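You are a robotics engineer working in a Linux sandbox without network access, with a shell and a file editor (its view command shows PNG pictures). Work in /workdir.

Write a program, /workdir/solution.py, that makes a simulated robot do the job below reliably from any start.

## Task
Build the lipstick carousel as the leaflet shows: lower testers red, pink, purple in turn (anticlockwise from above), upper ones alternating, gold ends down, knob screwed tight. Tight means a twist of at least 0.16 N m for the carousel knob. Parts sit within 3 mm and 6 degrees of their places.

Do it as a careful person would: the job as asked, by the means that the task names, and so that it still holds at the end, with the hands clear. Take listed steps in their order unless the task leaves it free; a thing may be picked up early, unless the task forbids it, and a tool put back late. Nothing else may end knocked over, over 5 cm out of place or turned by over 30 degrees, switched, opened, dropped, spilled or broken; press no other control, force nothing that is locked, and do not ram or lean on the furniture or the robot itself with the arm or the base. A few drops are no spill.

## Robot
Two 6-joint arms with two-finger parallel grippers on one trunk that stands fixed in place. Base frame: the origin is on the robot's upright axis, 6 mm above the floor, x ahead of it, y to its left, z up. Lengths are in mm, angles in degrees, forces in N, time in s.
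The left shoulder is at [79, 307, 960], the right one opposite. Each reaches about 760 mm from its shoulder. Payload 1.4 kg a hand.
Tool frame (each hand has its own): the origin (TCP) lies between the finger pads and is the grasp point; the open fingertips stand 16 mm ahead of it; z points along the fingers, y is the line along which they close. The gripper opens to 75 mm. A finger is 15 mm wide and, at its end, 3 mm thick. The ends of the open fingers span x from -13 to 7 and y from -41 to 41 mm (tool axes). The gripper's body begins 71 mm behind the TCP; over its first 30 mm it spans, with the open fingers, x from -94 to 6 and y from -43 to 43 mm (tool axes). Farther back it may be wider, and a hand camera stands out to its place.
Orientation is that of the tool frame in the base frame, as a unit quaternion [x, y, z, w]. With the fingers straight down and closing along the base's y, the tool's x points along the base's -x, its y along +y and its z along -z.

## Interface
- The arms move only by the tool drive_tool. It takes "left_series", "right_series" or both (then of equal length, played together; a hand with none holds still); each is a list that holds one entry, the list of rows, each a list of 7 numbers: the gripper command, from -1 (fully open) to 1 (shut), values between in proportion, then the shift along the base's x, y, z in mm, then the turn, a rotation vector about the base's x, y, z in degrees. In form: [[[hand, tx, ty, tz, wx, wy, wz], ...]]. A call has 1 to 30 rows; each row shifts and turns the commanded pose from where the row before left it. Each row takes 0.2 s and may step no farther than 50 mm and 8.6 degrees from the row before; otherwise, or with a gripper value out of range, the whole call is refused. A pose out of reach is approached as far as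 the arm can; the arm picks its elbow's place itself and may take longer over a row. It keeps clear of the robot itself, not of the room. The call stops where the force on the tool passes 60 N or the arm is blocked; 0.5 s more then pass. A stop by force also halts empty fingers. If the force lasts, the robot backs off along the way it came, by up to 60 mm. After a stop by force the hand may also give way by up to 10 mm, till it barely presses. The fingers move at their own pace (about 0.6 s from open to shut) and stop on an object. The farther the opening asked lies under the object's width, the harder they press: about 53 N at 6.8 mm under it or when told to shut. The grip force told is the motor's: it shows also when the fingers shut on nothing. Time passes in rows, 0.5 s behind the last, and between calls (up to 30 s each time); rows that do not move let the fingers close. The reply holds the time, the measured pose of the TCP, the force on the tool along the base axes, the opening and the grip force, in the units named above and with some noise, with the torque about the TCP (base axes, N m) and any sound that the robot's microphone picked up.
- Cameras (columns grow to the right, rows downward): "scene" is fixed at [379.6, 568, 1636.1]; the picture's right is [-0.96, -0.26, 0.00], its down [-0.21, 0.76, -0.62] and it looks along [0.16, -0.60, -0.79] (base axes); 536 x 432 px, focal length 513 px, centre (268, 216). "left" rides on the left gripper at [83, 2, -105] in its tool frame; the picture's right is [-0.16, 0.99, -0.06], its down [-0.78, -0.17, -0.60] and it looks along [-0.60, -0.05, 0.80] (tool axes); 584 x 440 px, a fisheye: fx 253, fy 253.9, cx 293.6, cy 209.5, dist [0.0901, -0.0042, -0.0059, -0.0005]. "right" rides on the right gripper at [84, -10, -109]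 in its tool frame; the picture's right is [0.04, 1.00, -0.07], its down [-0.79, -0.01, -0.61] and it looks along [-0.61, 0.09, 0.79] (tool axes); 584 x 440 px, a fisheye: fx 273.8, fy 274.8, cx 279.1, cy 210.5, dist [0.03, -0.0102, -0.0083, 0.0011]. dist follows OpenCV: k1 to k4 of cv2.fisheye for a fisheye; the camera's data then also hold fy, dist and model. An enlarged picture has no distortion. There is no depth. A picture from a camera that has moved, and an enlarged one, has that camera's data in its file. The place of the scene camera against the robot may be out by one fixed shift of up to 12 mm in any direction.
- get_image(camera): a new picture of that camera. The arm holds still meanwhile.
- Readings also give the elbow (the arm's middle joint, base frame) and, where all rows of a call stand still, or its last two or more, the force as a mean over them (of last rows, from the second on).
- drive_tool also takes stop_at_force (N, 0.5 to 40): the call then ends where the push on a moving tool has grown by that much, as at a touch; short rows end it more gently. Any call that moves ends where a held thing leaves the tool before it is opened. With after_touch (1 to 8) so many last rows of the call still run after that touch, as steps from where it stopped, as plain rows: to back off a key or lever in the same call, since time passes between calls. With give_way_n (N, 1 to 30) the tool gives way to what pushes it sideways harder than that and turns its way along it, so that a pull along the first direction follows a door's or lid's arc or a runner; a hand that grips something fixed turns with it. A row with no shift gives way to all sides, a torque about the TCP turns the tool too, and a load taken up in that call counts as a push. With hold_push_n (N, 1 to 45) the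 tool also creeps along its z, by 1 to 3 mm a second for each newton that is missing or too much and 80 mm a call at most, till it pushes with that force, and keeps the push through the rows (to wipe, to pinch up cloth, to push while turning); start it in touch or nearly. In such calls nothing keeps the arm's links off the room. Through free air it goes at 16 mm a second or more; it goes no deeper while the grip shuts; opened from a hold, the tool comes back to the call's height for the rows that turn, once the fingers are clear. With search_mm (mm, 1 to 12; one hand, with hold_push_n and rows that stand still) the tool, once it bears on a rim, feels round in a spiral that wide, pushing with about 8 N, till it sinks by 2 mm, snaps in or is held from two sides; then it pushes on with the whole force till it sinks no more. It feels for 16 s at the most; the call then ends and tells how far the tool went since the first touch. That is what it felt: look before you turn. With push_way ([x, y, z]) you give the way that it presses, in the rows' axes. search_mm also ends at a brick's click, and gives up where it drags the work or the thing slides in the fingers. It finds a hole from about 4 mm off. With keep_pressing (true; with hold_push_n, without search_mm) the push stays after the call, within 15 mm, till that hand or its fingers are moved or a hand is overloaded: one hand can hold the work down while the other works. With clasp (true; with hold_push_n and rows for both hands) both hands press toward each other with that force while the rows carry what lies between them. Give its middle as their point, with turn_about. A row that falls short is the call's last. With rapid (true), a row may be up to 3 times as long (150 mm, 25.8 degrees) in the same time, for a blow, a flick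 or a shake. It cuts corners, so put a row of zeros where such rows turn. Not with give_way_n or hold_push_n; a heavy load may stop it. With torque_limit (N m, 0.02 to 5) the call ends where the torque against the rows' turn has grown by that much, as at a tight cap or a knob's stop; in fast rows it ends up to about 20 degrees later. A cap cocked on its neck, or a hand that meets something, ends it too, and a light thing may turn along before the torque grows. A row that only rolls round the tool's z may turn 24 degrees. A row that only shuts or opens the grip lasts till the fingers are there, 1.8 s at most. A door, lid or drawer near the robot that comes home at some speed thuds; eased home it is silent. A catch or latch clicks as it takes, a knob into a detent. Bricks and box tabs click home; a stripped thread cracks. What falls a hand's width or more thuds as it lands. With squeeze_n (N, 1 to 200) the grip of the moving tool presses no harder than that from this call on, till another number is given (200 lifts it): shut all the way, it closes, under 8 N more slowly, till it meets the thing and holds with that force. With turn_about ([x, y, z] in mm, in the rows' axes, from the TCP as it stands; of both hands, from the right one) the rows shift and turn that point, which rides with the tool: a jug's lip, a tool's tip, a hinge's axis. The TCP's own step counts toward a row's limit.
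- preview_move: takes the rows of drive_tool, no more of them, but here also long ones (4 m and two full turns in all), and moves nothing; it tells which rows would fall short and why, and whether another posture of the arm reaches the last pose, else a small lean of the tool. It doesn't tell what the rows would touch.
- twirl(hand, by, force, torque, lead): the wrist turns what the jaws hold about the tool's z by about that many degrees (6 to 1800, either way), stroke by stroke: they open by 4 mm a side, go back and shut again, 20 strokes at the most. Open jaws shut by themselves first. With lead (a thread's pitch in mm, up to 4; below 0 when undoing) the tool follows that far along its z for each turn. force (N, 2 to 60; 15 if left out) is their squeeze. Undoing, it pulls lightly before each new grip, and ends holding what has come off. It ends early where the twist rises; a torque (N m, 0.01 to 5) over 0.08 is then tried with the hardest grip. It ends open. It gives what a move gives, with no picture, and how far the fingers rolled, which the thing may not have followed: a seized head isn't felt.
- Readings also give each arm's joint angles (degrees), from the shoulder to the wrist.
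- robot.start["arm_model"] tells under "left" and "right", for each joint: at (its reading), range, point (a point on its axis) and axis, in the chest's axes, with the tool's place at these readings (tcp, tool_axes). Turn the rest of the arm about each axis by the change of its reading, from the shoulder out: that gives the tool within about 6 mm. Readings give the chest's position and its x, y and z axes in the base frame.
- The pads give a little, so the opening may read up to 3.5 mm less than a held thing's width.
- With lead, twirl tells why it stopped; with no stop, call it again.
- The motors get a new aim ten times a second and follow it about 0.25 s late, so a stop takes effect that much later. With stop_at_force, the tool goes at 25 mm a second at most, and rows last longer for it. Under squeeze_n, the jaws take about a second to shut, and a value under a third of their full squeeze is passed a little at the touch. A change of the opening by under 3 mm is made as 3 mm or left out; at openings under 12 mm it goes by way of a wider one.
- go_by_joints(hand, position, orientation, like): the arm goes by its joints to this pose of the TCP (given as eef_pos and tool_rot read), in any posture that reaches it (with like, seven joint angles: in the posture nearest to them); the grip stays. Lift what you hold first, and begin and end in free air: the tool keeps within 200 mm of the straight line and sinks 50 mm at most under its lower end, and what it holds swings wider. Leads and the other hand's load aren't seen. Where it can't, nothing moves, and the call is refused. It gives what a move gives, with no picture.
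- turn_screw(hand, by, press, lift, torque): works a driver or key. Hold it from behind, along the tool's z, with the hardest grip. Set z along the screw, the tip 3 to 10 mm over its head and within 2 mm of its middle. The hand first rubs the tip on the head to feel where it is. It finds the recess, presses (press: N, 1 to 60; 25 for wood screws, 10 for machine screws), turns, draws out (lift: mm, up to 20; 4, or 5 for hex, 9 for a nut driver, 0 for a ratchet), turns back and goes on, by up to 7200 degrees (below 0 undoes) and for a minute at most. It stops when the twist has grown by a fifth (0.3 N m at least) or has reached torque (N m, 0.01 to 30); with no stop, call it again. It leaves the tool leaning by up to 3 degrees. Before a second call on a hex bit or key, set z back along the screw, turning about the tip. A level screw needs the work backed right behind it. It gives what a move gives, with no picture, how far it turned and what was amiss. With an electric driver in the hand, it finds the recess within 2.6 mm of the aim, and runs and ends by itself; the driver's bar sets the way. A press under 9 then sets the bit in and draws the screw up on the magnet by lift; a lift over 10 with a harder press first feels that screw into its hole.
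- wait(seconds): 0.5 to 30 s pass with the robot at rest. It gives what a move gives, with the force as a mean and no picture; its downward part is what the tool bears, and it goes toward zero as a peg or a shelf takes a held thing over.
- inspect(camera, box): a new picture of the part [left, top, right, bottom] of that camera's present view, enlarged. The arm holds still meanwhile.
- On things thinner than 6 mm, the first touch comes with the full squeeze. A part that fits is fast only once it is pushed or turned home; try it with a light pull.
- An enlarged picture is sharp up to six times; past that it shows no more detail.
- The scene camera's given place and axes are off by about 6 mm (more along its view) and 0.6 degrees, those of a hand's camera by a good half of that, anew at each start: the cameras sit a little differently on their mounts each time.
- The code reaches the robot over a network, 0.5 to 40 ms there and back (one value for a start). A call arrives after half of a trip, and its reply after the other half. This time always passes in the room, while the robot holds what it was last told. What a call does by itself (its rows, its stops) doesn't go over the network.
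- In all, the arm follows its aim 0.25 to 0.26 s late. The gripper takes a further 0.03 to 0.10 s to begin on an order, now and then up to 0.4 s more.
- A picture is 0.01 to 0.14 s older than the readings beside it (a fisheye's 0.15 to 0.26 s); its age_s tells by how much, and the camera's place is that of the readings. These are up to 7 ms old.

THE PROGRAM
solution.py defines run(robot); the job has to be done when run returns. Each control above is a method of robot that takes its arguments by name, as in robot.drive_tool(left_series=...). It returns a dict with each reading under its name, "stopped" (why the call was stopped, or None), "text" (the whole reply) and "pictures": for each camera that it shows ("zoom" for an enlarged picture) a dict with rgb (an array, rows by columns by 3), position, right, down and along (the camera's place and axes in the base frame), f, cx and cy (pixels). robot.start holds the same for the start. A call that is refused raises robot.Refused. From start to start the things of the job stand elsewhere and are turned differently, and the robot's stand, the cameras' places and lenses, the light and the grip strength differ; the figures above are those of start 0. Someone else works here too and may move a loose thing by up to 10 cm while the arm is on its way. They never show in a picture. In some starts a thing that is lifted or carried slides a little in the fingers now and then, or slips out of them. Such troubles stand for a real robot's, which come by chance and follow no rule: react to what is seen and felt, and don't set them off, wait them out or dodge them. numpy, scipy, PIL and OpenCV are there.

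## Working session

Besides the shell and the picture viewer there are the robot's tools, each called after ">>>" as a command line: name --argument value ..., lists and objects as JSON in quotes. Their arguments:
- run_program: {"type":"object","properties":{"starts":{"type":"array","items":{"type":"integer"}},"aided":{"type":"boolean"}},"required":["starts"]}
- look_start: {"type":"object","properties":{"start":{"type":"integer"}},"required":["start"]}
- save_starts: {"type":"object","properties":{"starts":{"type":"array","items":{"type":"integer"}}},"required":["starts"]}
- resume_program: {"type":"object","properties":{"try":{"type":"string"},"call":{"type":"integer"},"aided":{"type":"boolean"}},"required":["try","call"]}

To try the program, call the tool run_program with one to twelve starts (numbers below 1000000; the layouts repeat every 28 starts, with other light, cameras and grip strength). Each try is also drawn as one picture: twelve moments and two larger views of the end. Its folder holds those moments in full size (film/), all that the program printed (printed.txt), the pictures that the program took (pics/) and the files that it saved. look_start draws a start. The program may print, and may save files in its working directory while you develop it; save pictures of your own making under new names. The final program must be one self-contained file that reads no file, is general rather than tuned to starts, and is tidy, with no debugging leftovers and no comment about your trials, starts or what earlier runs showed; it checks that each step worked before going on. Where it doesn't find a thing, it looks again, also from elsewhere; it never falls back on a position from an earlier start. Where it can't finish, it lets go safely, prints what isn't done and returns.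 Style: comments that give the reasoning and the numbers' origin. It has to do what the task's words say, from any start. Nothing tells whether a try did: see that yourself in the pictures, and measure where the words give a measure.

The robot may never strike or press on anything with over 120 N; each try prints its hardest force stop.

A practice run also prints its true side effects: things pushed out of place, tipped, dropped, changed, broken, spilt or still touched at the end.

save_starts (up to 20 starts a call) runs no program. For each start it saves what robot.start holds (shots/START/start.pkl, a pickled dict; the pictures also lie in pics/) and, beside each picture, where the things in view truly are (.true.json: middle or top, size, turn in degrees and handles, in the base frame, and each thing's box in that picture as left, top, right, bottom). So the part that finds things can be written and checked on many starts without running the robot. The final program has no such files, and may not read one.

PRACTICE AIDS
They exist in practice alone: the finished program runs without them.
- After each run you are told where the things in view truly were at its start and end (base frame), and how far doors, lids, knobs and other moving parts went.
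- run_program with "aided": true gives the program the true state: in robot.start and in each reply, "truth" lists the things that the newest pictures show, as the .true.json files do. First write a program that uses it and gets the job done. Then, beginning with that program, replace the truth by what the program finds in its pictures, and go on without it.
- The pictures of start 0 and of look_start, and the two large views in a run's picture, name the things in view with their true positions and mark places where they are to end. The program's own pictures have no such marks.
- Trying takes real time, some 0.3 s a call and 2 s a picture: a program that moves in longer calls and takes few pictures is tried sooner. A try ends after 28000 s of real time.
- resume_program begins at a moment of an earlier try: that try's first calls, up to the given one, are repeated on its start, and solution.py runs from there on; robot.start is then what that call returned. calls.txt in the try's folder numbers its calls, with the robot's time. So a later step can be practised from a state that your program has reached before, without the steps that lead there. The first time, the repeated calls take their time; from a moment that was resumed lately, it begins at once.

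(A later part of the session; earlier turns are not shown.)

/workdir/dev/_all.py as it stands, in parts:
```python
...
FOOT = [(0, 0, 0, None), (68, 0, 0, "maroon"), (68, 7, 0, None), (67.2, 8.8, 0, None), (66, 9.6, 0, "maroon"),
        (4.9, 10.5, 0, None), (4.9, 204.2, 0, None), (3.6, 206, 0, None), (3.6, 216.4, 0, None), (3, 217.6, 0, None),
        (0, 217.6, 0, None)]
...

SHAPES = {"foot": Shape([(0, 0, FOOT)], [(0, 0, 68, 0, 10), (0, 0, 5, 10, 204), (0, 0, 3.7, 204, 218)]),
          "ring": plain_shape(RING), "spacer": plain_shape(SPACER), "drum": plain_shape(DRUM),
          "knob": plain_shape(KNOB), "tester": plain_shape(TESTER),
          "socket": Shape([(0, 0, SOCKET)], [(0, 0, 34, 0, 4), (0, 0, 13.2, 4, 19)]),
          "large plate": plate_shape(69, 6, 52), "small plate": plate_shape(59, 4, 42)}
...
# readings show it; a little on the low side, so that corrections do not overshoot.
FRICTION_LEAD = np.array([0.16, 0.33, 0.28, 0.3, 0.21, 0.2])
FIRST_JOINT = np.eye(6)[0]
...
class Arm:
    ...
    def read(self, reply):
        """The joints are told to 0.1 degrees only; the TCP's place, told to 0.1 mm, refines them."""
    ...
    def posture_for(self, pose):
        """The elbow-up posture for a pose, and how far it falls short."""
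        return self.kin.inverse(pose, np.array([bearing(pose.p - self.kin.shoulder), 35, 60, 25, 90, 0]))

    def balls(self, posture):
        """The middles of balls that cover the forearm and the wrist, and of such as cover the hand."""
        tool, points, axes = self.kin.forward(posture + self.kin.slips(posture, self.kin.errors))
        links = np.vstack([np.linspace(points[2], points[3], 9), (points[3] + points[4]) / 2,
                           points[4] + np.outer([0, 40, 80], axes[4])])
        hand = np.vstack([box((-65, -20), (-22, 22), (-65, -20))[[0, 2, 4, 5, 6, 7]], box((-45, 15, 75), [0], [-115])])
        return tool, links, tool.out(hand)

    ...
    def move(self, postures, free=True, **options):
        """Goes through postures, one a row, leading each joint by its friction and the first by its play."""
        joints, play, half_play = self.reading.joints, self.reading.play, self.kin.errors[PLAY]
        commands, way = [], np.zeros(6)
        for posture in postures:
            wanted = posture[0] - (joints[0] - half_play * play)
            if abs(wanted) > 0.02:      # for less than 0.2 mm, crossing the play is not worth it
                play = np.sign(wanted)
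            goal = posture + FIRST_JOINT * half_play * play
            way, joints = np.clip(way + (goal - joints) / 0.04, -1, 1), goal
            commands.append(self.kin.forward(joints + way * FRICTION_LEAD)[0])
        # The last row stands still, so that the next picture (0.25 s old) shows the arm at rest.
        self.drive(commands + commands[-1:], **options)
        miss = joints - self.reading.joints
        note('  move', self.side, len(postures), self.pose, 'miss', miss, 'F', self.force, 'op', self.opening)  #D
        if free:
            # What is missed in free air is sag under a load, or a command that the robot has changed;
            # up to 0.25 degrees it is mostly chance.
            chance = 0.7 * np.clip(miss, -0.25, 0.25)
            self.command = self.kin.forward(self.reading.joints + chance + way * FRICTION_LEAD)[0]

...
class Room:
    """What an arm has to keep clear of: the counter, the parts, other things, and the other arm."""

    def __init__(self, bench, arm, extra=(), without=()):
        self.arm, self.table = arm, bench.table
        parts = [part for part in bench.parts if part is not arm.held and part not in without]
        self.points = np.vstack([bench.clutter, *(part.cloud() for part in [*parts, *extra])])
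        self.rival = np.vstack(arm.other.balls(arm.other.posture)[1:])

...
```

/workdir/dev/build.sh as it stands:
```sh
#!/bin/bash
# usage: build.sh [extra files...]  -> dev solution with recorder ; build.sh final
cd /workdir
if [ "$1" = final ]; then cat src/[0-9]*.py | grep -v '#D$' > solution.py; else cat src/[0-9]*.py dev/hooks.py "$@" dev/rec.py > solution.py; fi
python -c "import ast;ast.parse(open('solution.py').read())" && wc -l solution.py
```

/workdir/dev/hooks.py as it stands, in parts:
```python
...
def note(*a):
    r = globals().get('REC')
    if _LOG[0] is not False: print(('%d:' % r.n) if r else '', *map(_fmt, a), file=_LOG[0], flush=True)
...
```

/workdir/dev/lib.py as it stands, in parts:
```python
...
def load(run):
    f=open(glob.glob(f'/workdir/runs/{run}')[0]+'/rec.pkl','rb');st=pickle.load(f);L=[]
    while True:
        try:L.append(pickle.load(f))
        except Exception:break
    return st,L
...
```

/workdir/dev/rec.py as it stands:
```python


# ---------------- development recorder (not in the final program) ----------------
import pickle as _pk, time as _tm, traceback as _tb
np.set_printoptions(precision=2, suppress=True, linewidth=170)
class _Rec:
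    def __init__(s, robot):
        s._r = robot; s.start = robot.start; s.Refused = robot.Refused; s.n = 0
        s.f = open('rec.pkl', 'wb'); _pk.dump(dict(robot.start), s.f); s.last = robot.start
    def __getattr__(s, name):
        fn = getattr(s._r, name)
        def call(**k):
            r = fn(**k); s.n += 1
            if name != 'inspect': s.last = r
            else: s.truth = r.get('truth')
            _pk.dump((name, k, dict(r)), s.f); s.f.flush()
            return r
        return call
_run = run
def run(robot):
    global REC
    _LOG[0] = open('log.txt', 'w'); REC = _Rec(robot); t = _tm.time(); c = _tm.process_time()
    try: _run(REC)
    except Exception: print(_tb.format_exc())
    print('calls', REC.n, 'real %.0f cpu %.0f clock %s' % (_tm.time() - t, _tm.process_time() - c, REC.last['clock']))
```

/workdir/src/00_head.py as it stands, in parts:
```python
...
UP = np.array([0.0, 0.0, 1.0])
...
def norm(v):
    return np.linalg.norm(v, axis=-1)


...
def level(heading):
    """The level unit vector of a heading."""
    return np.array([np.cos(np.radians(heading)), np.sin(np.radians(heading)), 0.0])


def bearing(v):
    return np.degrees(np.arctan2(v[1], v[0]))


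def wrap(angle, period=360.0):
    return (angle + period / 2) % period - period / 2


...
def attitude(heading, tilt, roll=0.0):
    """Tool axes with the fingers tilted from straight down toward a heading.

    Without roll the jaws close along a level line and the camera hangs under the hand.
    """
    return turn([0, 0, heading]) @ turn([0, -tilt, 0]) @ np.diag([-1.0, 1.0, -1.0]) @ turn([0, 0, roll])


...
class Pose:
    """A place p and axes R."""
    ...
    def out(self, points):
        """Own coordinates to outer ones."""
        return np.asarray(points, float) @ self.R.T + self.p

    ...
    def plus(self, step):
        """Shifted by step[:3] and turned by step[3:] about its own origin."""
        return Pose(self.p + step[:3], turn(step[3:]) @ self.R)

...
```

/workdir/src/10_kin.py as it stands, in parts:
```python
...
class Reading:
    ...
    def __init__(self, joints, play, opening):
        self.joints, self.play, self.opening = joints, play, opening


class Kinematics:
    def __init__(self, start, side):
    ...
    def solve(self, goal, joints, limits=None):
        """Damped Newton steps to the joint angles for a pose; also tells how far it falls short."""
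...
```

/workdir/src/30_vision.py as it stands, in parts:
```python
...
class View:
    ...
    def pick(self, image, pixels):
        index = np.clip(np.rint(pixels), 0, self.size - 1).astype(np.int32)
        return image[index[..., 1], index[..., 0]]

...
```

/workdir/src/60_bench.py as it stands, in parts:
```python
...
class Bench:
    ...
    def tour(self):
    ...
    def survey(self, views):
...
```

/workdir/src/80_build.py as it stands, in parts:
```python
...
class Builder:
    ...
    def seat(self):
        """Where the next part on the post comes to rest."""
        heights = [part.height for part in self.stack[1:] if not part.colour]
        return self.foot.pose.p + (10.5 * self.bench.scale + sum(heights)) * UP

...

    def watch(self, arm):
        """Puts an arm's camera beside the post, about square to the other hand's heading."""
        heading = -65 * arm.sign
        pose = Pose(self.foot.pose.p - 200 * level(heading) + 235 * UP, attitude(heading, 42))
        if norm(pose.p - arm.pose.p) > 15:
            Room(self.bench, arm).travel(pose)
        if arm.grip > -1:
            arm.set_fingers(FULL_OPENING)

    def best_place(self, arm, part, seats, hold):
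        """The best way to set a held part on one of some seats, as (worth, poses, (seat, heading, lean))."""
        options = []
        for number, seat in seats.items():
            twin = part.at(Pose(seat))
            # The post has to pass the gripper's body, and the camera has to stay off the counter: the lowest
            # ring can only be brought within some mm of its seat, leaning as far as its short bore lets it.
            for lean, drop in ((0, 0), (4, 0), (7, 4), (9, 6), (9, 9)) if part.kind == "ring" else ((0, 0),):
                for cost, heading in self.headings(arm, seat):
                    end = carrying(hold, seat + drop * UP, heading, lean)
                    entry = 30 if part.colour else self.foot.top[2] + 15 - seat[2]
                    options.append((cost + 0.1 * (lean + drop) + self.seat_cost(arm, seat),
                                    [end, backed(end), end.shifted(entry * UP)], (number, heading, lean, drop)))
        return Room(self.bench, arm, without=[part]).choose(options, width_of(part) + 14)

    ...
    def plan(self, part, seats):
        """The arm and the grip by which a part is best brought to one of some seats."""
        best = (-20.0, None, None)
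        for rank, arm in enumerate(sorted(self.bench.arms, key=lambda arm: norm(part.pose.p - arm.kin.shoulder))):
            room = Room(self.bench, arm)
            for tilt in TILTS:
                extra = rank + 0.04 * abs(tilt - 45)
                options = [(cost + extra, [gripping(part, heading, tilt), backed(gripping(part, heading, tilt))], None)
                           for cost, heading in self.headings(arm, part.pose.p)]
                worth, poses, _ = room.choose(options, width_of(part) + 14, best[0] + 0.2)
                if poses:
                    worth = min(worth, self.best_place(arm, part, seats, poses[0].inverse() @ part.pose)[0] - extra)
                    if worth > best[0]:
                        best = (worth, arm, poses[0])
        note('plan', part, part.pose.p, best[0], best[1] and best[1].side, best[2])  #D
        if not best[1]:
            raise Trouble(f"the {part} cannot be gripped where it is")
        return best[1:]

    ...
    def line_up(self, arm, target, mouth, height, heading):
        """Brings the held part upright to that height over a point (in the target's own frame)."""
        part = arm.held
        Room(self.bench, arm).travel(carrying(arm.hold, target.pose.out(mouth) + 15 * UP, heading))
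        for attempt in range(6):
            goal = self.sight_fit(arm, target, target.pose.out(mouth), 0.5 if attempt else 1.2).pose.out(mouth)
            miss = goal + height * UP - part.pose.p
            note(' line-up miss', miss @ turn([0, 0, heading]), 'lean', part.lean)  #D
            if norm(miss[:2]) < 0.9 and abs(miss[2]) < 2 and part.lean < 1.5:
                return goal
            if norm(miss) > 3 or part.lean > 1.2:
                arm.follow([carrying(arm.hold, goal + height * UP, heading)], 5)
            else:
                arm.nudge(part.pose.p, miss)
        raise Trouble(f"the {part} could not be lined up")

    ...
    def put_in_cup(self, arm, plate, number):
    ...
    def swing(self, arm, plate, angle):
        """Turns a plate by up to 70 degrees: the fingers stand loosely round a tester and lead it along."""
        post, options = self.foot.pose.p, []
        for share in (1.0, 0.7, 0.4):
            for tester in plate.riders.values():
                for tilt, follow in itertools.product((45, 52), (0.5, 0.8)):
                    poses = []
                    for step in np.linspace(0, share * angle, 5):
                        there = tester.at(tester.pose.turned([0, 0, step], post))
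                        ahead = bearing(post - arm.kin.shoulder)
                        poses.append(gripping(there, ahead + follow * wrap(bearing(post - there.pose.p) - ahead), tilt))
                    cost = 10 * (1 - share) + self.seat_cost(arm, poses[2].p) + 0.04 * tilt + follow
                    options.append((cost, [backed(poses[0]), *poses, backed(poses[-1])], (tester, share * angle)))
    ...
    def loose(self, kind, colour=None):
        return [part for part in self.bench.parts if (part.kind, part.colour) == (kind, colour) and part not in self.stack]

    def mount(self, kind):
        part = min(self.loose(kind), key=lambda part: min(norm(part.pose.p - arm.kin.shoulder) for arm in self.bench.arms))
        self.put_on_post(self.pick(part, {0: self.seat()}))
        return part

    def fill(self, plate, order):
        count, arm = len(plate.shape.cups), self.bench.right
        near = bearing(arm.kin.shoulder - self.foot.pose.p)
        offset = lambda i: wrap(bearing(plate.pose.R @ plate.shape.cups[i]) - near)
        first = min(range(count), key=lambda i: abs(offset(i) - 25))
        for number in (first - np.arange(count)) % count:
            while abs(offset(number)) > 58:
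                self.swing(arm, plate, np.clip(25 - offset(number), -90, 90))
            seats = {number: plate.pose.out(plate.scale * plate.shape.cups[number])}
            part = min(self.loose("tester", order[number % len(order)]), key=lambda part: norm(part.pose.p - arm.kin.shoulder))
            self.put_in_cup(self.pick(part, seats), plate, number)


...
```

```bash
cd /workdir/dev && cat > t19.py <<'E'
from lib import *
st,L=load(sys.argv[1]);side=sys.argv[2];a,b=int(sys.argv[3]),int(sys.argv[4])
class R: start=st
A=Arm(R(),side);K=A.kin;cmd=K.tool;q=K.zero
for n,(name,k,r) in enumerate(L,1):
    if name!='drive_tool' or side+'_series' not in k: continue
    rows=k[side+'_series'][0];q0=q;r0=A.reading.joints
    qs=[q]
    for row in rows: cmd=cmd.plus(np.array(row[1:]));q=K.solve(cmd,q)[0];qs.append(q)
    A.read(r)
    if a<=n<=b: print(n,len(rows),'%.1f'%r['clock'],'last',(q-qs[max(0,len(qs)-5)]).round(1),'lag',q-A.reading.joints,'op',A.opening)
E
python t19.py 011_start28 left 0 112; python mont.py 2>&1 | tail -1; cat mont.py
```

```text
1 6 1.8 last [ 8.7 -7.4 -0.7 -0.2 -5.  -5.6] lag [ 0.28 -0.25 -0.17 -0.21 -0.29 -0.14] op 75.0
3 7 3.8 last [ 12.1  17.  -19.5   2.5   2.2   9.3] lag [ 0.1   0.34 -0.22  0.16  0.34  0.09] op 75.0
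5 6 5.5 last [ 5.8  2.2 -2.4 -0.4  8.7 22.4] lag [ 0.05  0.13  0.05 -0.2  -0.03  0.08] op 75.0
7 5 7.1 last [ -6.4  -9.5  17.1 -23.5  -5.3 -17.6] lag [-0.22 -0.39  0.32 -0.11 -0.37 -0.35] op 75.0
9 7 9.1 last [ -7.9   7.2 -11.9  15.4   1.7   9.7] lag [-0.35  0.19 -0.04 -0.02  0.04  0.12] op 75.0
11 6 10.8 last [-15.1   5.1  -2.9   1.2 -11.2 -31.2] lag [-0.07  0.29  0.23 -0.09 -0.4  -0.23] op 75.0
13 7 12.8 last [  1.1  10.3 -10.6   4.6  -6.4 -19. ] lag [ 0.03  0.25  0.22 -0.06 -0.46 -0.53] op 75.0
15 5 14.3 last [  3.7  11.  -15.4   7.9  -7.  -11.7] lag [ 0.03  1.38 -2.35  1.68 -0.12 -0.5 ] op 75.0
17 8 16.5 last [ 2.2  1.1 -1.3 -4.9  9.7 20.3] lag [-0.07  0.71 -0.53  0.15  0.15  0.17] op 75.0
19 10 19.1 last [ -9.9 -14.4   9.3   9.3   1.9  -2.4] lag [-0.05  0.18 -0.23  0.47  0.14 -0.1 ] op 75.0
40 1 62.0 last [0. 0. 0. 0. 0. 0.] lag [-0.02  0.13 -0.23  0.11  0.12  0.01] op 48.0
41 22 66.9 last [ 1.4  2.9 -1.  -4.   0.3  1. ] lag [ 0.09  0.52 -0.26 -0.2  -0.03  0.09] op 48.0
43 5 68.6 last [-0.1  7.7 -9.9  2.4 -0.2 -0.1] lag [-0.15  0.86 -1.03  0.8  -0.41 -0.1 ] op 48.0
45 2 69.6 last [ 0.1  0.1  0.5 -1.6  0.5  0.1] lag [-0.1   0.84 -0.48  0.03 -0.04 -0.02] op 48.0
47 2 70.6 last [ 0.   0.1 -0.1  0.8  0.  -0. ] lag [-0.03  0.7  -0.64  0.39  0.   -0.02] op 48.0
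49 1 72.6 last [0. 0. 0. 0. 0. 0.] lag [-0.06  0.69 -0.39  0.12  0.01 -0.03] op 32.4
50 7 74.6 last [-0.  -1.9 -0.4  1.9 -0.  -0. ] lag [-0.04 -0.75 -0.37 -0.48 -0.17 -0.13] op 32.4
51 24 80.2 last [ 0.  -0.7  9.9 -9.2  0.   0. ] lag [ 0.03 -0.76  0.28 -0.92 -0.06 -0.17] op 32.4
54 4 81.8 last [ 0.1 -0.7  3.8 -2.6  0.1 -0.5] lag [ 0.05 -0.69  0.05 -0.68 -0.01 -0.38] op 32.4
57 2 83.0 last [-0.3 -0.1 -0.2  0.7 -1.   0.1] lag [-0.11 -0.48 -0.45 -0.07 -0.33 -0.14] op 32.4
60 2 84.2 last [-0.1  0.   0.2 -1.   0.3 -0.1] lag [-0.09 -0.44 -0.39 -0.5  -0.   -0.21] op 32.4
63 5 85.9 last [ 0.   0.7  0.   0.1  0.1 -0. ] lag [-0.04  0.53 -0.38 -0.11  0.17 -0.01] op 32.4
64 30 92.5 last [ 0.   3.4  0.4 -3.9  0.   0. ] lag [-0.08  0.18 -0.22 -0.07 -0.02  0.02] op 32.4
65 7 94.4 last [ 0.   2.9 -0.5 -2.6  0.   0. ] lag [-0.04  0.59 -0.44 -0.97 -0.09  0.04] op 32.4
66 1 95.4 last [0. 0. 0. 0. 0. 0.] lag [-0.03  0.58 -0.44 -0.14 -0.09  0.04] op 48.4
67 5 96.9 last [ 0.1 -6.9  8.5 -1.5  0.2  0.2] lag [-0.13 -0.56 -0.05 -0.05 -0.09 -0.03] op 48.4
70 1 98.7 last [0. 0. 0. 0. 0. 0.] lag [-0.05 -0.59 -0.11  0.02 -0.12 -0.02] op 42.4
71 14 102.1 last [-4.9 -1.3  3.5 -2.2 -0.1 -0.1] lag [-0.16 -0.34 -0.02  0.06  0.16  0.1 ] op 42.4
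73 5 103.8 last [ 0.1  7.5 -7.   0.5  0.4  0.3] lag [ 0.09  0.25 -0.44  0.43  0.25  0.36] op 42.4
75 2 104.8 last [-0.2  0.2  0.2 -0.9 -0.8 -0.2] lag [-0.11  0.17 -0.23  0.16  0.05  0.04] op 42.4
77 1 106.7 last [0. 0. 0. 0. 0. 0.] lag [ 0.05 -0.08 -0.22  0.47  0.03  0.05] op 28.4
78 7 108.6 last [-0.1 -3.9 -0.1  3.9 -0.1 -0. ] lag [-0.11 -0.83 -0.37 -0.52  0.06  0.03] op 28.4
79 18 112.9 last [ -0.1  12.7 -16.1   3.4  -0.2  -0.3] lag [-0.07  0.38 -1.73  0.14 -0.1  -0.23] op 27.8
82 3 114.3 last [ 0.6  0.6  1.3 -1.8  0.6 -0.5] lag [ 0.16  0.39 -1.03 -0.55  0.21 -0.18] op 27.8
85 2 115.5 last [ 0.3 -0.9  0.3 -0.3  0.3  0.6] lag [ 0.04 -0.39 -0.67 -0.94  0.09  0.27] op 27.8
88 2 116.8 last [-0.1  0.  -0.5  0.9  0.4 -0.3] lag [ 0.07 -0.36 -1.14 -0.08  0.34  0.02] op 27.8
91 5 118.6 last [ 0.   0.7  0.   0.2  0.2 -0. ] lag [-0.05  0.13 -0.85 -0.53  0.2   0.11] op 27.8
92 30 125.1 last [ 0.   3.4  0.7 -4.1  0.   0. ] lag [ 0.1   0.1  -0.35 -1.02  0.27  0.03] op 27.8
93 5 126.7 last [ 0.   2.8  0.1 -2.9  0.   0. ] lag [ 0.06  0.78 -0.43 -1.11  0.18  0.14] op 27.8
94 1 127.6 last [0. 0. 0. 0. 0. 0.] lag [ 0.09  0.57 -0.35 -1.02  0.27  0.14] op 42.8
95 5 129.1 last [ 0.1 -7.   8.2 -1.1  0.2  0.2] lag [ 0.05 -0.51 -0.08  0.06  0.24  0.13] op 42.8
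98 1 133.9 last [0. 0. 0. 0. 0. 0.] lag [ 0.06 -0.38 -0.32  0.44  0.24  0.13] op 33.8
99 15 137.5 last [ 0.1  5.8  0.7 -6.5  0.1  0. ] lag [ 0.21  0.45 -0.19 -0.25  0.42  0.24] op 33.8
101 5 139.2 last [-1.5  6.4 -9.6  3.1 -1.4 -0.5] lag [-0.15  0.47 -0.76  0.82  0.02 -0.32] op 33.8
103 2 140.2 last [ 0.1 -0.   0.4  0.1 -0.3  0.2] lag [-0.23  0.3  -0.36  0.55 -0.16 -0.02] op 33.8
105 1 142.0 last [0. 0. 0. 0. 0. 0.] lag [-0.13  0.3  -0.26  0.25 -0.06 -0.02] op 18.6
106 7 143.9 last [-0.1 -2.2 -0.3  2.2 -0.1 -0. ] lag [-0.33 -0.59 -0.52  0.01 -0.01 -0.07] op 18.6
107 16 147.8 last [-3.7  3.7 -4.6  0.4 -0.  -0.2] lag [-0.29  0.14 -0.61  0.52 -0.05 -0.01] op 18.6
110 4 149.6 last [-0.9  0.5  0.9  0.3 -1.2  1.1] lag [-0.24  0.35 -0.24  0.68 -0.09  0.47] op 18.6
IndexError: list index out of range
import sys,cv2,numpy as np
out=sys.argv[1]; n=int(sys.argv[2]); fs=sys.argv[3:]
ims=[cv2.imread(f) for f in fs]
H=max(i.shape[0] for i in ims);W=max(i.shape[1] for i in ims)
o=[]
for f,i in zip(fs,ims):
    c=np.zeros((H,W,3),np.uint8);c[:i.shape[0],:i.shape[1]]=i
    cv2.putText(c,f.split('/')[-1][:-4],(3,14),0,0.5,(0,255,255),1);o.append(c)
while len(o)%n:o.append(np.zeros_like(o[0]))
cv2.imwrite(out,np.vstack([np.hstack(o[i:i+n]) for i in range(0,len(o),n)]))
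```

```bash
cd /workdir/runs/011_start28 && ls d_* | tr '\n' ' ' | head -c 600; python ../../dev/mont.py ../../dev/a.png 3 d_0048* d_0059* d_0069* d_0097_0*
```

```text
d_0042_0_ring.jpg d_0044_0_ring.jpg d_0046_0_ring.jpg d_0048_0_ring.jpg d_0053_0_ring_foot.jpg d_0053_1_ring_foot.jpg d_0056_0_ring_foot.jpg d_0056_1_ring_foot.jpg d_0059_0_ring_foot.jpg d_0059_1_ring_foot.jpg d_0062_0_ring_foot.jpg d_0062_1_ring_foot.jpg d_0069_0_ring.jpg d_0069_1_ring.jpg d_0072_0_large_plate.jpg d_0074_0_large_plate.jpg d_0076_0_large_plate.jpg d_0081_0_large_plate_foot.jpg d_0081_1_large_plate_foot.jpg d_0084_0_large_plate_foot.jpg d_0084_1_large_plate_foot.jpg d_0087_0_large_plate_foot.jpg d_0087_1_large_plate_foot.jpg d_0090_0_large_plate_foot.jpg d_0090_1_large_plate_fo
```

View /workdir/dev/a.png

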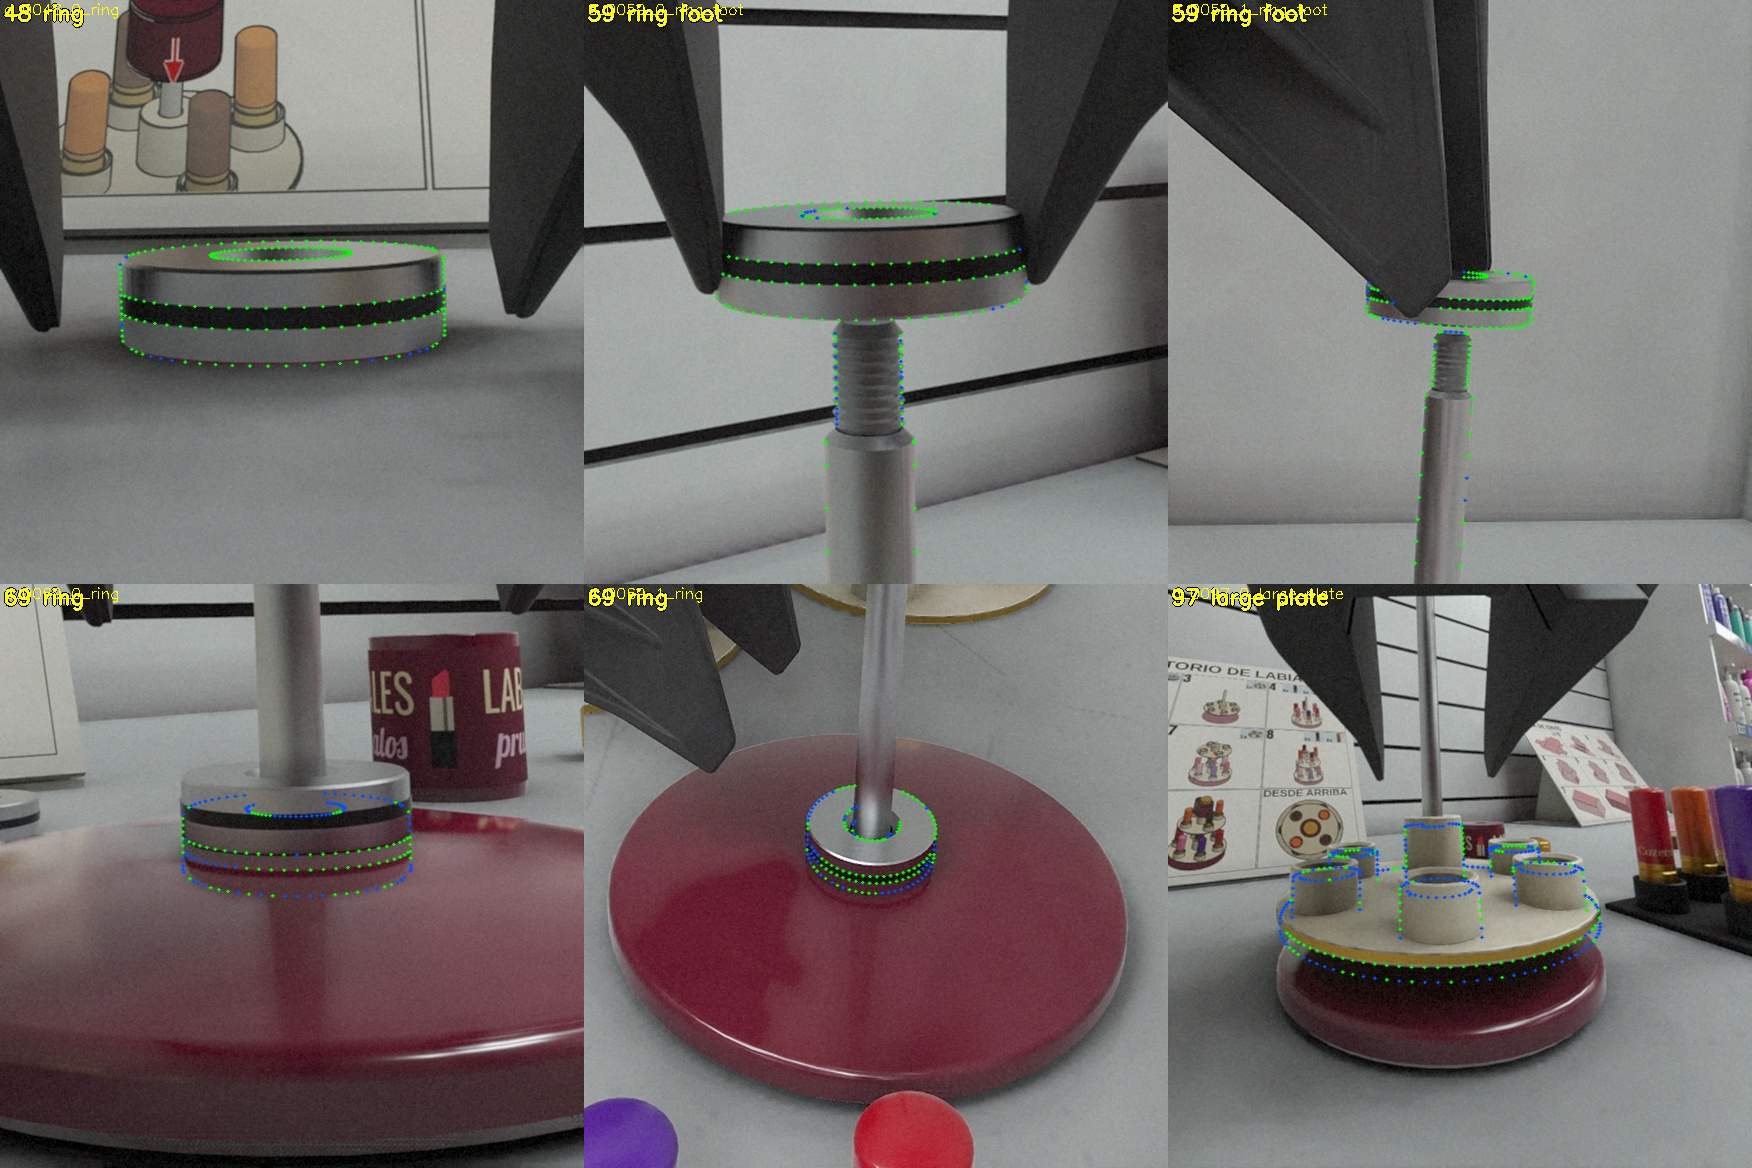

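```bash
cd /workdir && cat > dev/ed.py <<'E'
import glob
def sub(name,*pairs):
    p=glob.glob('/workdir/src/%s*.py'%name)[0] if not name.startswith('/') else name
    s=open(p).read()
    for a,b in zip(pairs[::2],pairs[1::2]):
        assert s.count(a)>=1,('missing',a)
        s=s.replace(a,b)
    open(p,'w').write(s)
def cut(name,a,b,new):
    p=glob.glob('/workdir/src/%s*.py'%name)[0];s=open(p).read();i=s.index(a);j=s.index(b,i+1) if b else len(s)
    open(p,'w').write(s[:i]+new+s[j:])
E
cd dev && python - <<'E'
from ed import *
sub('20','''        (4.9, 10.5, 0, None), (4.9, 204.2''','''        (17, 18, 0, None), (4.9, 18, 0, None), (4.9, 204.2''','(0, 0, 68, 0, 10), (0, 0, 5, 10, 204)','(0, 0, 68, 0, 10), (0, 0, 30, 10, 16), (0, 0, 5, 10, 204)')
sub('40','[0.16, 0.33, 0.28, 0.3, 0.21, 0.2]','[0.16, 0.42, 0.28, 0.33, 0.23, 0.2]','chance = 0.7 * np.clip(miss, -0.25, 0.25)','chance = 0.65 * np.clip(miss, -0.5, 0.5)')
sub('70','def __init__(self, bench, arm, extra=(), without=()):','def __init__(self, bench, arm, without=(), rival=None):','[*parts, *extra]','parts','arm.other.balls(arm.other.posture)','arm.other.balls(arm.other.posture_for(rival)[0] if rival else arm.other.posture)')
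sub('80','10.5 * self.bench.scale','18 * self.bench.scale','''    def watch(self, arm):
        """Puts an arm's camera beside the post, about square to the other hand's heading."""
        heading = -65 * arm.sign
        pose = Pose(self.foot.pose.p - 200 * level(heading) + 235 * UP, attitude(heading, 42))
''','''    def watch_post(self, arm):
        """Where an arm's camera sees the post about square to the other hand's heading."""
        heading = -65 * arm.sign
        return Pose(self.foot.pose.p - 200 * level(heading) + 235 * UP, attitude(heading, 42))

    def watch(self, arm):
        pose = self.watch_post(arm)
''','Room(self.bench, arm, without=[part]).choose','Room(self.bench, arm, [part], self.watch_post(arm.other)).choose','room = Room(self.bench, arm)','room = Room(self.bench, arm, rival=self.watch_post(arm.other))',
'((0, 0), (4, 0), (7, 4), (9, 6), (9, 9))','((0, 0), (4, 0), (7, 0), (9, 2), (9, 5))','norm(miss[:2]) < 0.9 and abs(miss[2]) < 2','norm(miss[:2]) < 1.1 and abs(miss[2]) < 2.5',
'        post, options = self.foot.pose.p, []\n','        post, options = self.foot.pose.p, []\n        self.watch(arm.other)\n')
cut('80','    def fill(self',None,'''    def next_tester(self, plate, order):
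        count, arm = len(plate.shape.cups), self.bench.right
        near = bearing(arm.kin.shoulder - self.foot.pose.p)
        offset = lambda i: wrap(bearing(plate.pose.R @ plate.shape.cups[i]) - near)
        number = (list(plate.riders)[-1] - 1) % count if plate.riders else min(range(count), key=lambda i: abs(offset(i) - 25))
        while abs(offset(number)) > 58:
            self.swing(arm, plate, np.clip(25 - offset(number), -90, 90))
        seats = {number: plate.pose.out(plate.scale * plate.shape.cups[number])}
        part = min(self.loose("tester", order[number % len(order)]), key=lambda part: norm(part.pose.p - arm.kin.shoulder))
        self.put_in_cup(self.pick(part, seats), plate, number)

    def build(self):
        while True:
            checkpoint(self)  #D
            column = [part for part in self.stack if not part.colour]
            top = column[-1]
            if len(top.shape.cups) > len(getattr(top, 'riders', ())):
                self.next_tester(top, COLOURS[top.kind])
            elif len(column) < len(COLUMN):
                self.mount(COLUMN[len(column)])
            else:
                return


COLUMN = ("foot", "ring", "large plate", "spacer", "ring", "small plate", "drum")
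COLOURS = {"large plate": ("red", "pink", "purple"), "small plate": ("brown", "orange")}


def run(robot):
    bench = Bench(robot)
    bench.survey(bench.tour())
    Builder(bench).build()
''')
sub('80','min(range(count), key=lambda i: abs(offset(i) - 25))','min(range(count), key=lambda i: abs(offset(i) - 57 + 180 / count))')
E
cat >> hooks.py <<'E'
import pickle as _pkl
class _P(_pkl.Pickler):
    def persistent_id(s, o):
        if isinstance(o, type) and globals().get(o.__name__) is o and o.__module__ == __name__: return 'c:' + o.__name__
        if o is globals().get('REC', 0.5): return 'robot'
        if isinstance(o, Shape): return 's:' + [k for k, v in SHAPES.items() if v is o][0]
class _U(_pkl.Unpickler):
    def persistent_load(s, k): return globals().get('REC') if k == 'robot' else SHAPES[k[2:]] if k[0] == 's' else globals()[k[2:]]
def checkpoint(b):
    r = globals().get('REC')
    if r:
        with open('ck_%d.pkl' % r.n, 'wb') as f: _P(f).dump(b)
        note('CHECKPOINT', r.last['clock'])
def restore(path): return _U(open(path, 'rb')).load()
E
cat > resume.sh <<'E'
#!/bin/bash
# resume.sh RUNDIR CALL [extra]: embeds that checkpoint
cd /workdir
python - "$@" <<'P'
import sys,base64,zlib
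b=base64.b64encode(zlib.compress(open(f'runs/{sys.argv[1]}/ck_{sys.argv[2]}.pkl','rb').read())).decode()
open('/tmp/res.py','w').write(f'''
def run(robot):
    import base64,zlib,io
    robot.n={sys.argv[2]}
    b=_U(io.BytesIO(zlib.decompress(base64.b64decode("{b}")))).load()
    globals().get('experiment',Builder.build)(b)
''')
P
shift; shift; dev/build.sh /tmp/res.py "$@"
E
chmod +x resume.sh; cd ..; dev/build.sh
```

```text
1823 solution.py
```

>>> run_program --starts '[28,30,32]' --aided true

```text
start 28: the program ran to its end; ended at 286 s after 236 calls; force stops 0; side effects: the hand isn't clear of lc stick3; picture: runs/012_start28/film.png
truly, at the start (base frame, mm): carousel foot middle [533.0, -36.0, 845.0], turned -87.0 degrees; thrust ring middle [674.0, -44.0, 739.0], turned -90.0 degrees; thrust ring middle [703.0, 241.0, 739.0], turned -109.0 degrees; large carousel plate middle [478.0, 149.0, 753.0], turned -77.0 degrees; spacer tube middle [457.0, 265.0, 760.0], turned -95.0 degrees; small carousel plate middle [627.0, 168.0, 753.0], turned -82.0 degrees; sign drum middle [635.0, -180.0, 758.0], turned -122.0 degrees; red lipstick tester middle [410.0, -289.0, 774.0], turned 86.0 degrees; pink lipstick tester middle [466.0, -258.0, 774.0], turned -71.0 degrees; purple lipstick tester middle [441.0, -164.0, 774.0], turned 49.0 degrees; red lipstick tester middle [487.0, -175.0, 774.0], turned -133.0 degrees; pink lipstick tester middle [431.0, -205.0, 774.0], turned -39.0 degrees; purple lipstick tester middle [445.0, -342.0, 774.0], turned -148.0 degrees; orange lipstick tester middle [476.0, -217.0, 774.0], turned -49.0 degrees; brown lipstick tester middle [420.0, -247.0, 774.0], turned 110.0 degrees; orange lipstick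 tester middle [399.0, -330.0, 774.0], turned 44.0 degrees
truly, at the end (base frame, mm): carousel foot middle [533.0, -36.0, 845.0], turned -87.0 degrees; thrust ring middle [674.0, -44.0, 739.0], turned -90.0 degrees; thrust ring middle [533.0, -36.0, 757.0], turned -143.0 degrees; large carousel plate middle [533.0, -36.0, 780.0], turned 133.0 degrees; spacer tube middle [457.0, 265.0, 760.0], turned -95.0 degrees; small carousel plate middle [627.0, 168.0, 753.0], turned -82.0 degrees; sign drum middle [635.0, -180.0, 758.0], turned -122.0 degrees; red lipstick tester middle [585.0, -25.0, 802.0], turned -94.0 degrees; pink lipstick tester middle [517.0, -87.0, 802.0], turned 29.0 degrees; purple lipstick tester middle [441.0, -164.0, 774.0], turned 49.0 degrees; red lipstick tester middle [486.0, -176.0, 774.0], turned -139.0 degrees; pink lipstick tester middle [549.0, 14.0, 802.0], turned -147.0 degrees; purple lipstick tester middle [569.0, -76.0, 802.0], turned 32.0 degrees; orange lipstick tester middle [476.0, -217.0, 774.0], turned -49.0 degrees; brown lipstick tester middle [420.0, -247.0, 774.0], turned 110.0 degrees; orange lipstick tester middle [399.0, -330.0, 774.0], turned 44.0 degrees
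Traceback (most recent call last):
  File "solution.py", line 1821, in run
    try: _run(REC)
         ~~~~^^^^^
  File "solution.py", line 1749, in run
    Builder(bench).build()
    ~~~~~~~~~~~~~~~~~~~~^^
  File "solution.py", line 1735, in build
    self.next_tester(top, COLOURS[top.kind])
    ~~~~~~~~~~~~~~~~^^^^^^^^^^^^^^^^^^^^^^^^
  File "solution.py", line 1727, in next_tester
    self.put_in_cup(self.pick(part, seats), plate, number)
                    ~~~~~~~~~^^^^^^^^^^^^^
  File "solution.py", line 1581, in pick
    arm.follow([arm.pose.shifted(30 * UP)], 6)
    ~~~~~~~~~~^^^^^^^^^^^^^^^^^^^^^^^^^^^^^^^^
  File "solution.py", line 1034, in follow
    self.move(postures[1:], **options)
    ~~~~~~~~~^^^^^^^^^^^^^^^^^^^^^^^^^
  File "solution.py", line 1020, in move
    self.drive(commands + commands[-1:], **options)
    ~~~~~~~~~~^^^^^^^^^^^^^^^^^^^^^^^^^^^^^^^^^^^^^
  File "solution.py", line 1006, in drive
    raise Stopped(f"the {self.side} arm stopped: {reply['stopped']}")
<run_path>.Stopped: the right arm stopped: stopped in row 6 (right hand): the held thing left the tool; the commanded pose is now the measured one

calls 236 real 412 cpu 38 clock 285.9

start 30: the program ran to its end; ended at 315 s after 276 calls; force stops 0; side effects: lc stick2 is still touched; picture: runs/012_start30/film.png
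truly, at the start (base frame, mm): carousel foot middle [503.0, 19.0, 848.0], turned -93.0 degrees; thrust ring middle [667.0, 116.0, 751.0], turned -97.0 degrees; thrust ring middle [613.0, 353.0, 751.0], turned -111.0 degrees; large carousel plate middle [468.0, 250.0, 764.0], turned -94.0 degrees; spacer tube middle [528.0, 338.0, 770.0], turned -60.0 degrees; small carousel plate middle [620.0, 257.0, 764.0], turned -70.0 degrees; sign drum middle [636.0, -178.0, 768.0], turned -78.0 degrees; red lipstick tester middle [446.0, -219.0, 783.0], turned -154.0 degrees; pink lipstick tester middle [493.0, -186.0, 783.0], turned 86.0 degrees; purple lipstick tester middle [461.0, -103.0, 783.0], turned 140.0 degrees; red lipstick tester middle [504.0, -108.0, 783.0], turned -50.0 degrees; pink lipstick tester middle [456.0, -141.0, 783.0], turned -81.0 degrees; purple lipstick tester middle [483.0, -263.0, 783.0], turned 169.0 degrees; orange lipstick tester middle [499.0, -147.0, 783.0], turned 123.0 degrees; brown lipstick tester middle [451.0, -180.0, 783.0], turned 27.0 degrees; orange lipstick tester middle [440.0, -257.0, 783.0], turned 31.0 degrees
truly, at the end (base frame, mm): carousel foot middle [506.0, 21.0, 848.0], turned -93.0 degrees; thrust ring middle [667.0, 116.0, 751.0], turned -97.0 degrees; large carousel plate middle [505.0, 21.0, 789.0], turned 105.0 degrees; spacer tube middle [528.0, 338.0, 770.0], turned -60.0 degrees; small carousel plate middle [620.0, 257.0, 764.0], turned -70.0 degrees; sign drum middle [636.0, -178.0, 768.0], turned -78.0 degrees; red lipstick tester middle [540.0, 55.0, 808.0], turned 94.0 degrees; pink lipstick tester middle [517.0, -25.0, 808.0], turned -175.0 degrees; purple lipstick tester middle [459.0, 32.0, 827.0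], turned 138.0 degrees; red lipstick tester middle [471.0, -14.0, 808.0], turned -22.0 degrees; pink lipstick tester middle [493.0, 68.0, 808.0], turned 170.0 degrees; purple lipstick tester middle [552.0, 9.0, 808.0], turned -18.0 degrees; orange lipstick tester middle [496.0, -148.0, 783.0], turned 123.0 degrees; brown lipstick tester middle [449.0, -181.0, 783.0], turned 27.0 degrees; orange lipstick tester middle [439.0, -258.0, 783.0], turned 31.0 degrees; brown lipstick tester middle [486.0, -225.0, 783.0], turned -29.0 degrees
Traceback (most recent call last):
  File "solution.py", line 1821, in run
    try: _run(REC)
         ~~~~^^^^^
  File "solution.py", line 1749, in run
    Builder(bench).build()
    ~~~~~~~~~~~~~~~~~~~~^^
  File "solution.py", line 1735, in build
    self.next_tester(top, COLOURS[top.kind])
    ~~~~~~~~~~~~~~~~^^^^^^^^^^^^^^^^^^^^^^^^
  File "solution.py", line 1727, in next_tester
    self.put_in_cup(self.pick(part, seats), plate, number)
    ~~~~~~~~~~~~~~~^^^^^^^^^^^^^^^^^^^^^^^^^^^^^^^^^^^^^^^
  File "solution.py", line 1667, in put_in_cup
    rim = self.line_up(arm, plate, cup + depth * UP, 3.5, heading)
  File "solution.py", line 1618, in line_up
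    raise Trouble(f"the {part} could not be lined up")
<run_path>.Trouble: the purple tester could not be lined up

calls 276 real 469 cpu 42 clock 315.3

start 32: the program ran to its end; ended at 101 s after 70 calls; force stops 0; side effects: none; picture: runs/012_start32/film.png
truly, at the start (base frame, mm): carousel foot middle [501.0, -6.0, 860.0], turned -83.0 degrees; thrust ring middle [664.0, 50.0, 748.0], turned -90.0 degrees; thrust ring middle [607.0, 351.0, 748.0], turned -60.0 degrees; large carousel plate middle [625.0, 235.0, 763.0], turned -91.0 degrees; spacer tube middle [538.0, 321.0, 770.0], turned -87.0 degrees; small carousel plate middle [432.0, 227.0, 763.0], turned -89.0 degrees; sign drum middle [589.0, -202.0, 768.0], turned -74.0 degrees; red lipstick tester middle [446.0, -284.0, 785.0], turned -175.0 degrees; pink lipstick tester middle [495.0, -238.0, 785.0], turned -171.0 degrees; purple lipstick tester middle [444.0, -149.0, 785.0], turned 0.0 degrees; red lipstick tester middle [493.0, -148.0, 785.0], turned -155.0 degrees; pink lipstick tester middle [445.0, -194.0, 785.0], turned -152.0 degrees; purple lipstick tester middle [497.0, -328.0, 785.0], turned 179.0 degrees; orange lipstick tester middle [494.0, -193.0, 785.0], turned 114.0 degrees; brown lipstick tester middle [445.0, -239.0, 785.0], turned -62.0 degrees; orange lipstick tester middle [447.0, -329.0, 785.0], turned 145.0 degrees
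truly, at the end (base frame, mm): carousel foot middle [566.0, -11.0, 860.0], turned -84.0 degrees; thrust ring middle [664.0, 50.0, 748.0], turned -90.0 degrees; thrust ring middle [468.0, -11.0, 748.0], turned -57.0 degrees; large carousel plate middle [625.0, 235.0, 763.0], turned -91.0 degrees; spacer tube middle [538.0, 321.0, 770.0], turned -87.0 degrees; small carousel plate middle [432.0, 227.0, 763.0], turned -89.0 degrees; sign drum middle [589.0, -202.0, 768.0], turned -74.0 degrees; red lipstick tester middle [446.0, -284.0, 785.0], turned -175.0 degrees; pink lipstick tester middle [495.0, -238.0, 785.0], turned -171.0 degrees; purple lipstick tester middle [444.0, -149.0, 785.0], turned 0.0 degrees; red lipstick tester middle [493.0, -148.0, 785.0], turned -155.0 degrees; pink lipstick tester middle [445.0, -194.0, 785.0], turned -152.0 degrees; purple lipstick tester middle [497.0, -328.0, 785.0], turned 179.0 degrees; orange lipstick tester middle [494.0, -193.0, 785.0], turned 114.0 degrees; brown lipstick tester middle [445.0, -239.0, 785.0], turned -62.0 degrees; orange lipstick tester middle [447.0, -329.0, 785.0], turned 145.0 degrees
Traceback (most recent call last):
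  File "solution.py", line 1821, in run
    try: _run(REC)
         ~~~~^^^^^
  File "solution.py", line 1749, in run
    Builder(bench).build()
    ~~~~~~~~~~~~~~~~~~~~^^
  File "solution.py", line 1737, in build
    self.mount(COLUMN[len(column)])
    ~~~~~~~~~~^^^^^^^^^^^^^^^^^^^^^
  File "solution.py", line 1715, in mount
    self.put_on_post(self.pick(part, {0: self.seat()}))
    ~~~~~~~~~~~~~~~~^^^^^^^^^^^^^^^^^^^^^^^^^^^^^^^^^^^
  File "solution.py", line 1640, in put_on_post
    self.verify(arm, part)
    ~~~~~~~~~~~^^^^^^^^^^^
  File "solution.py", line 1648, in verify
    raise Trouble(f"the {part} is not in its place")
<run_path>.Trouble: the ring is not in its place

calls 70 real 139 cpu 23 clock 100.5
```

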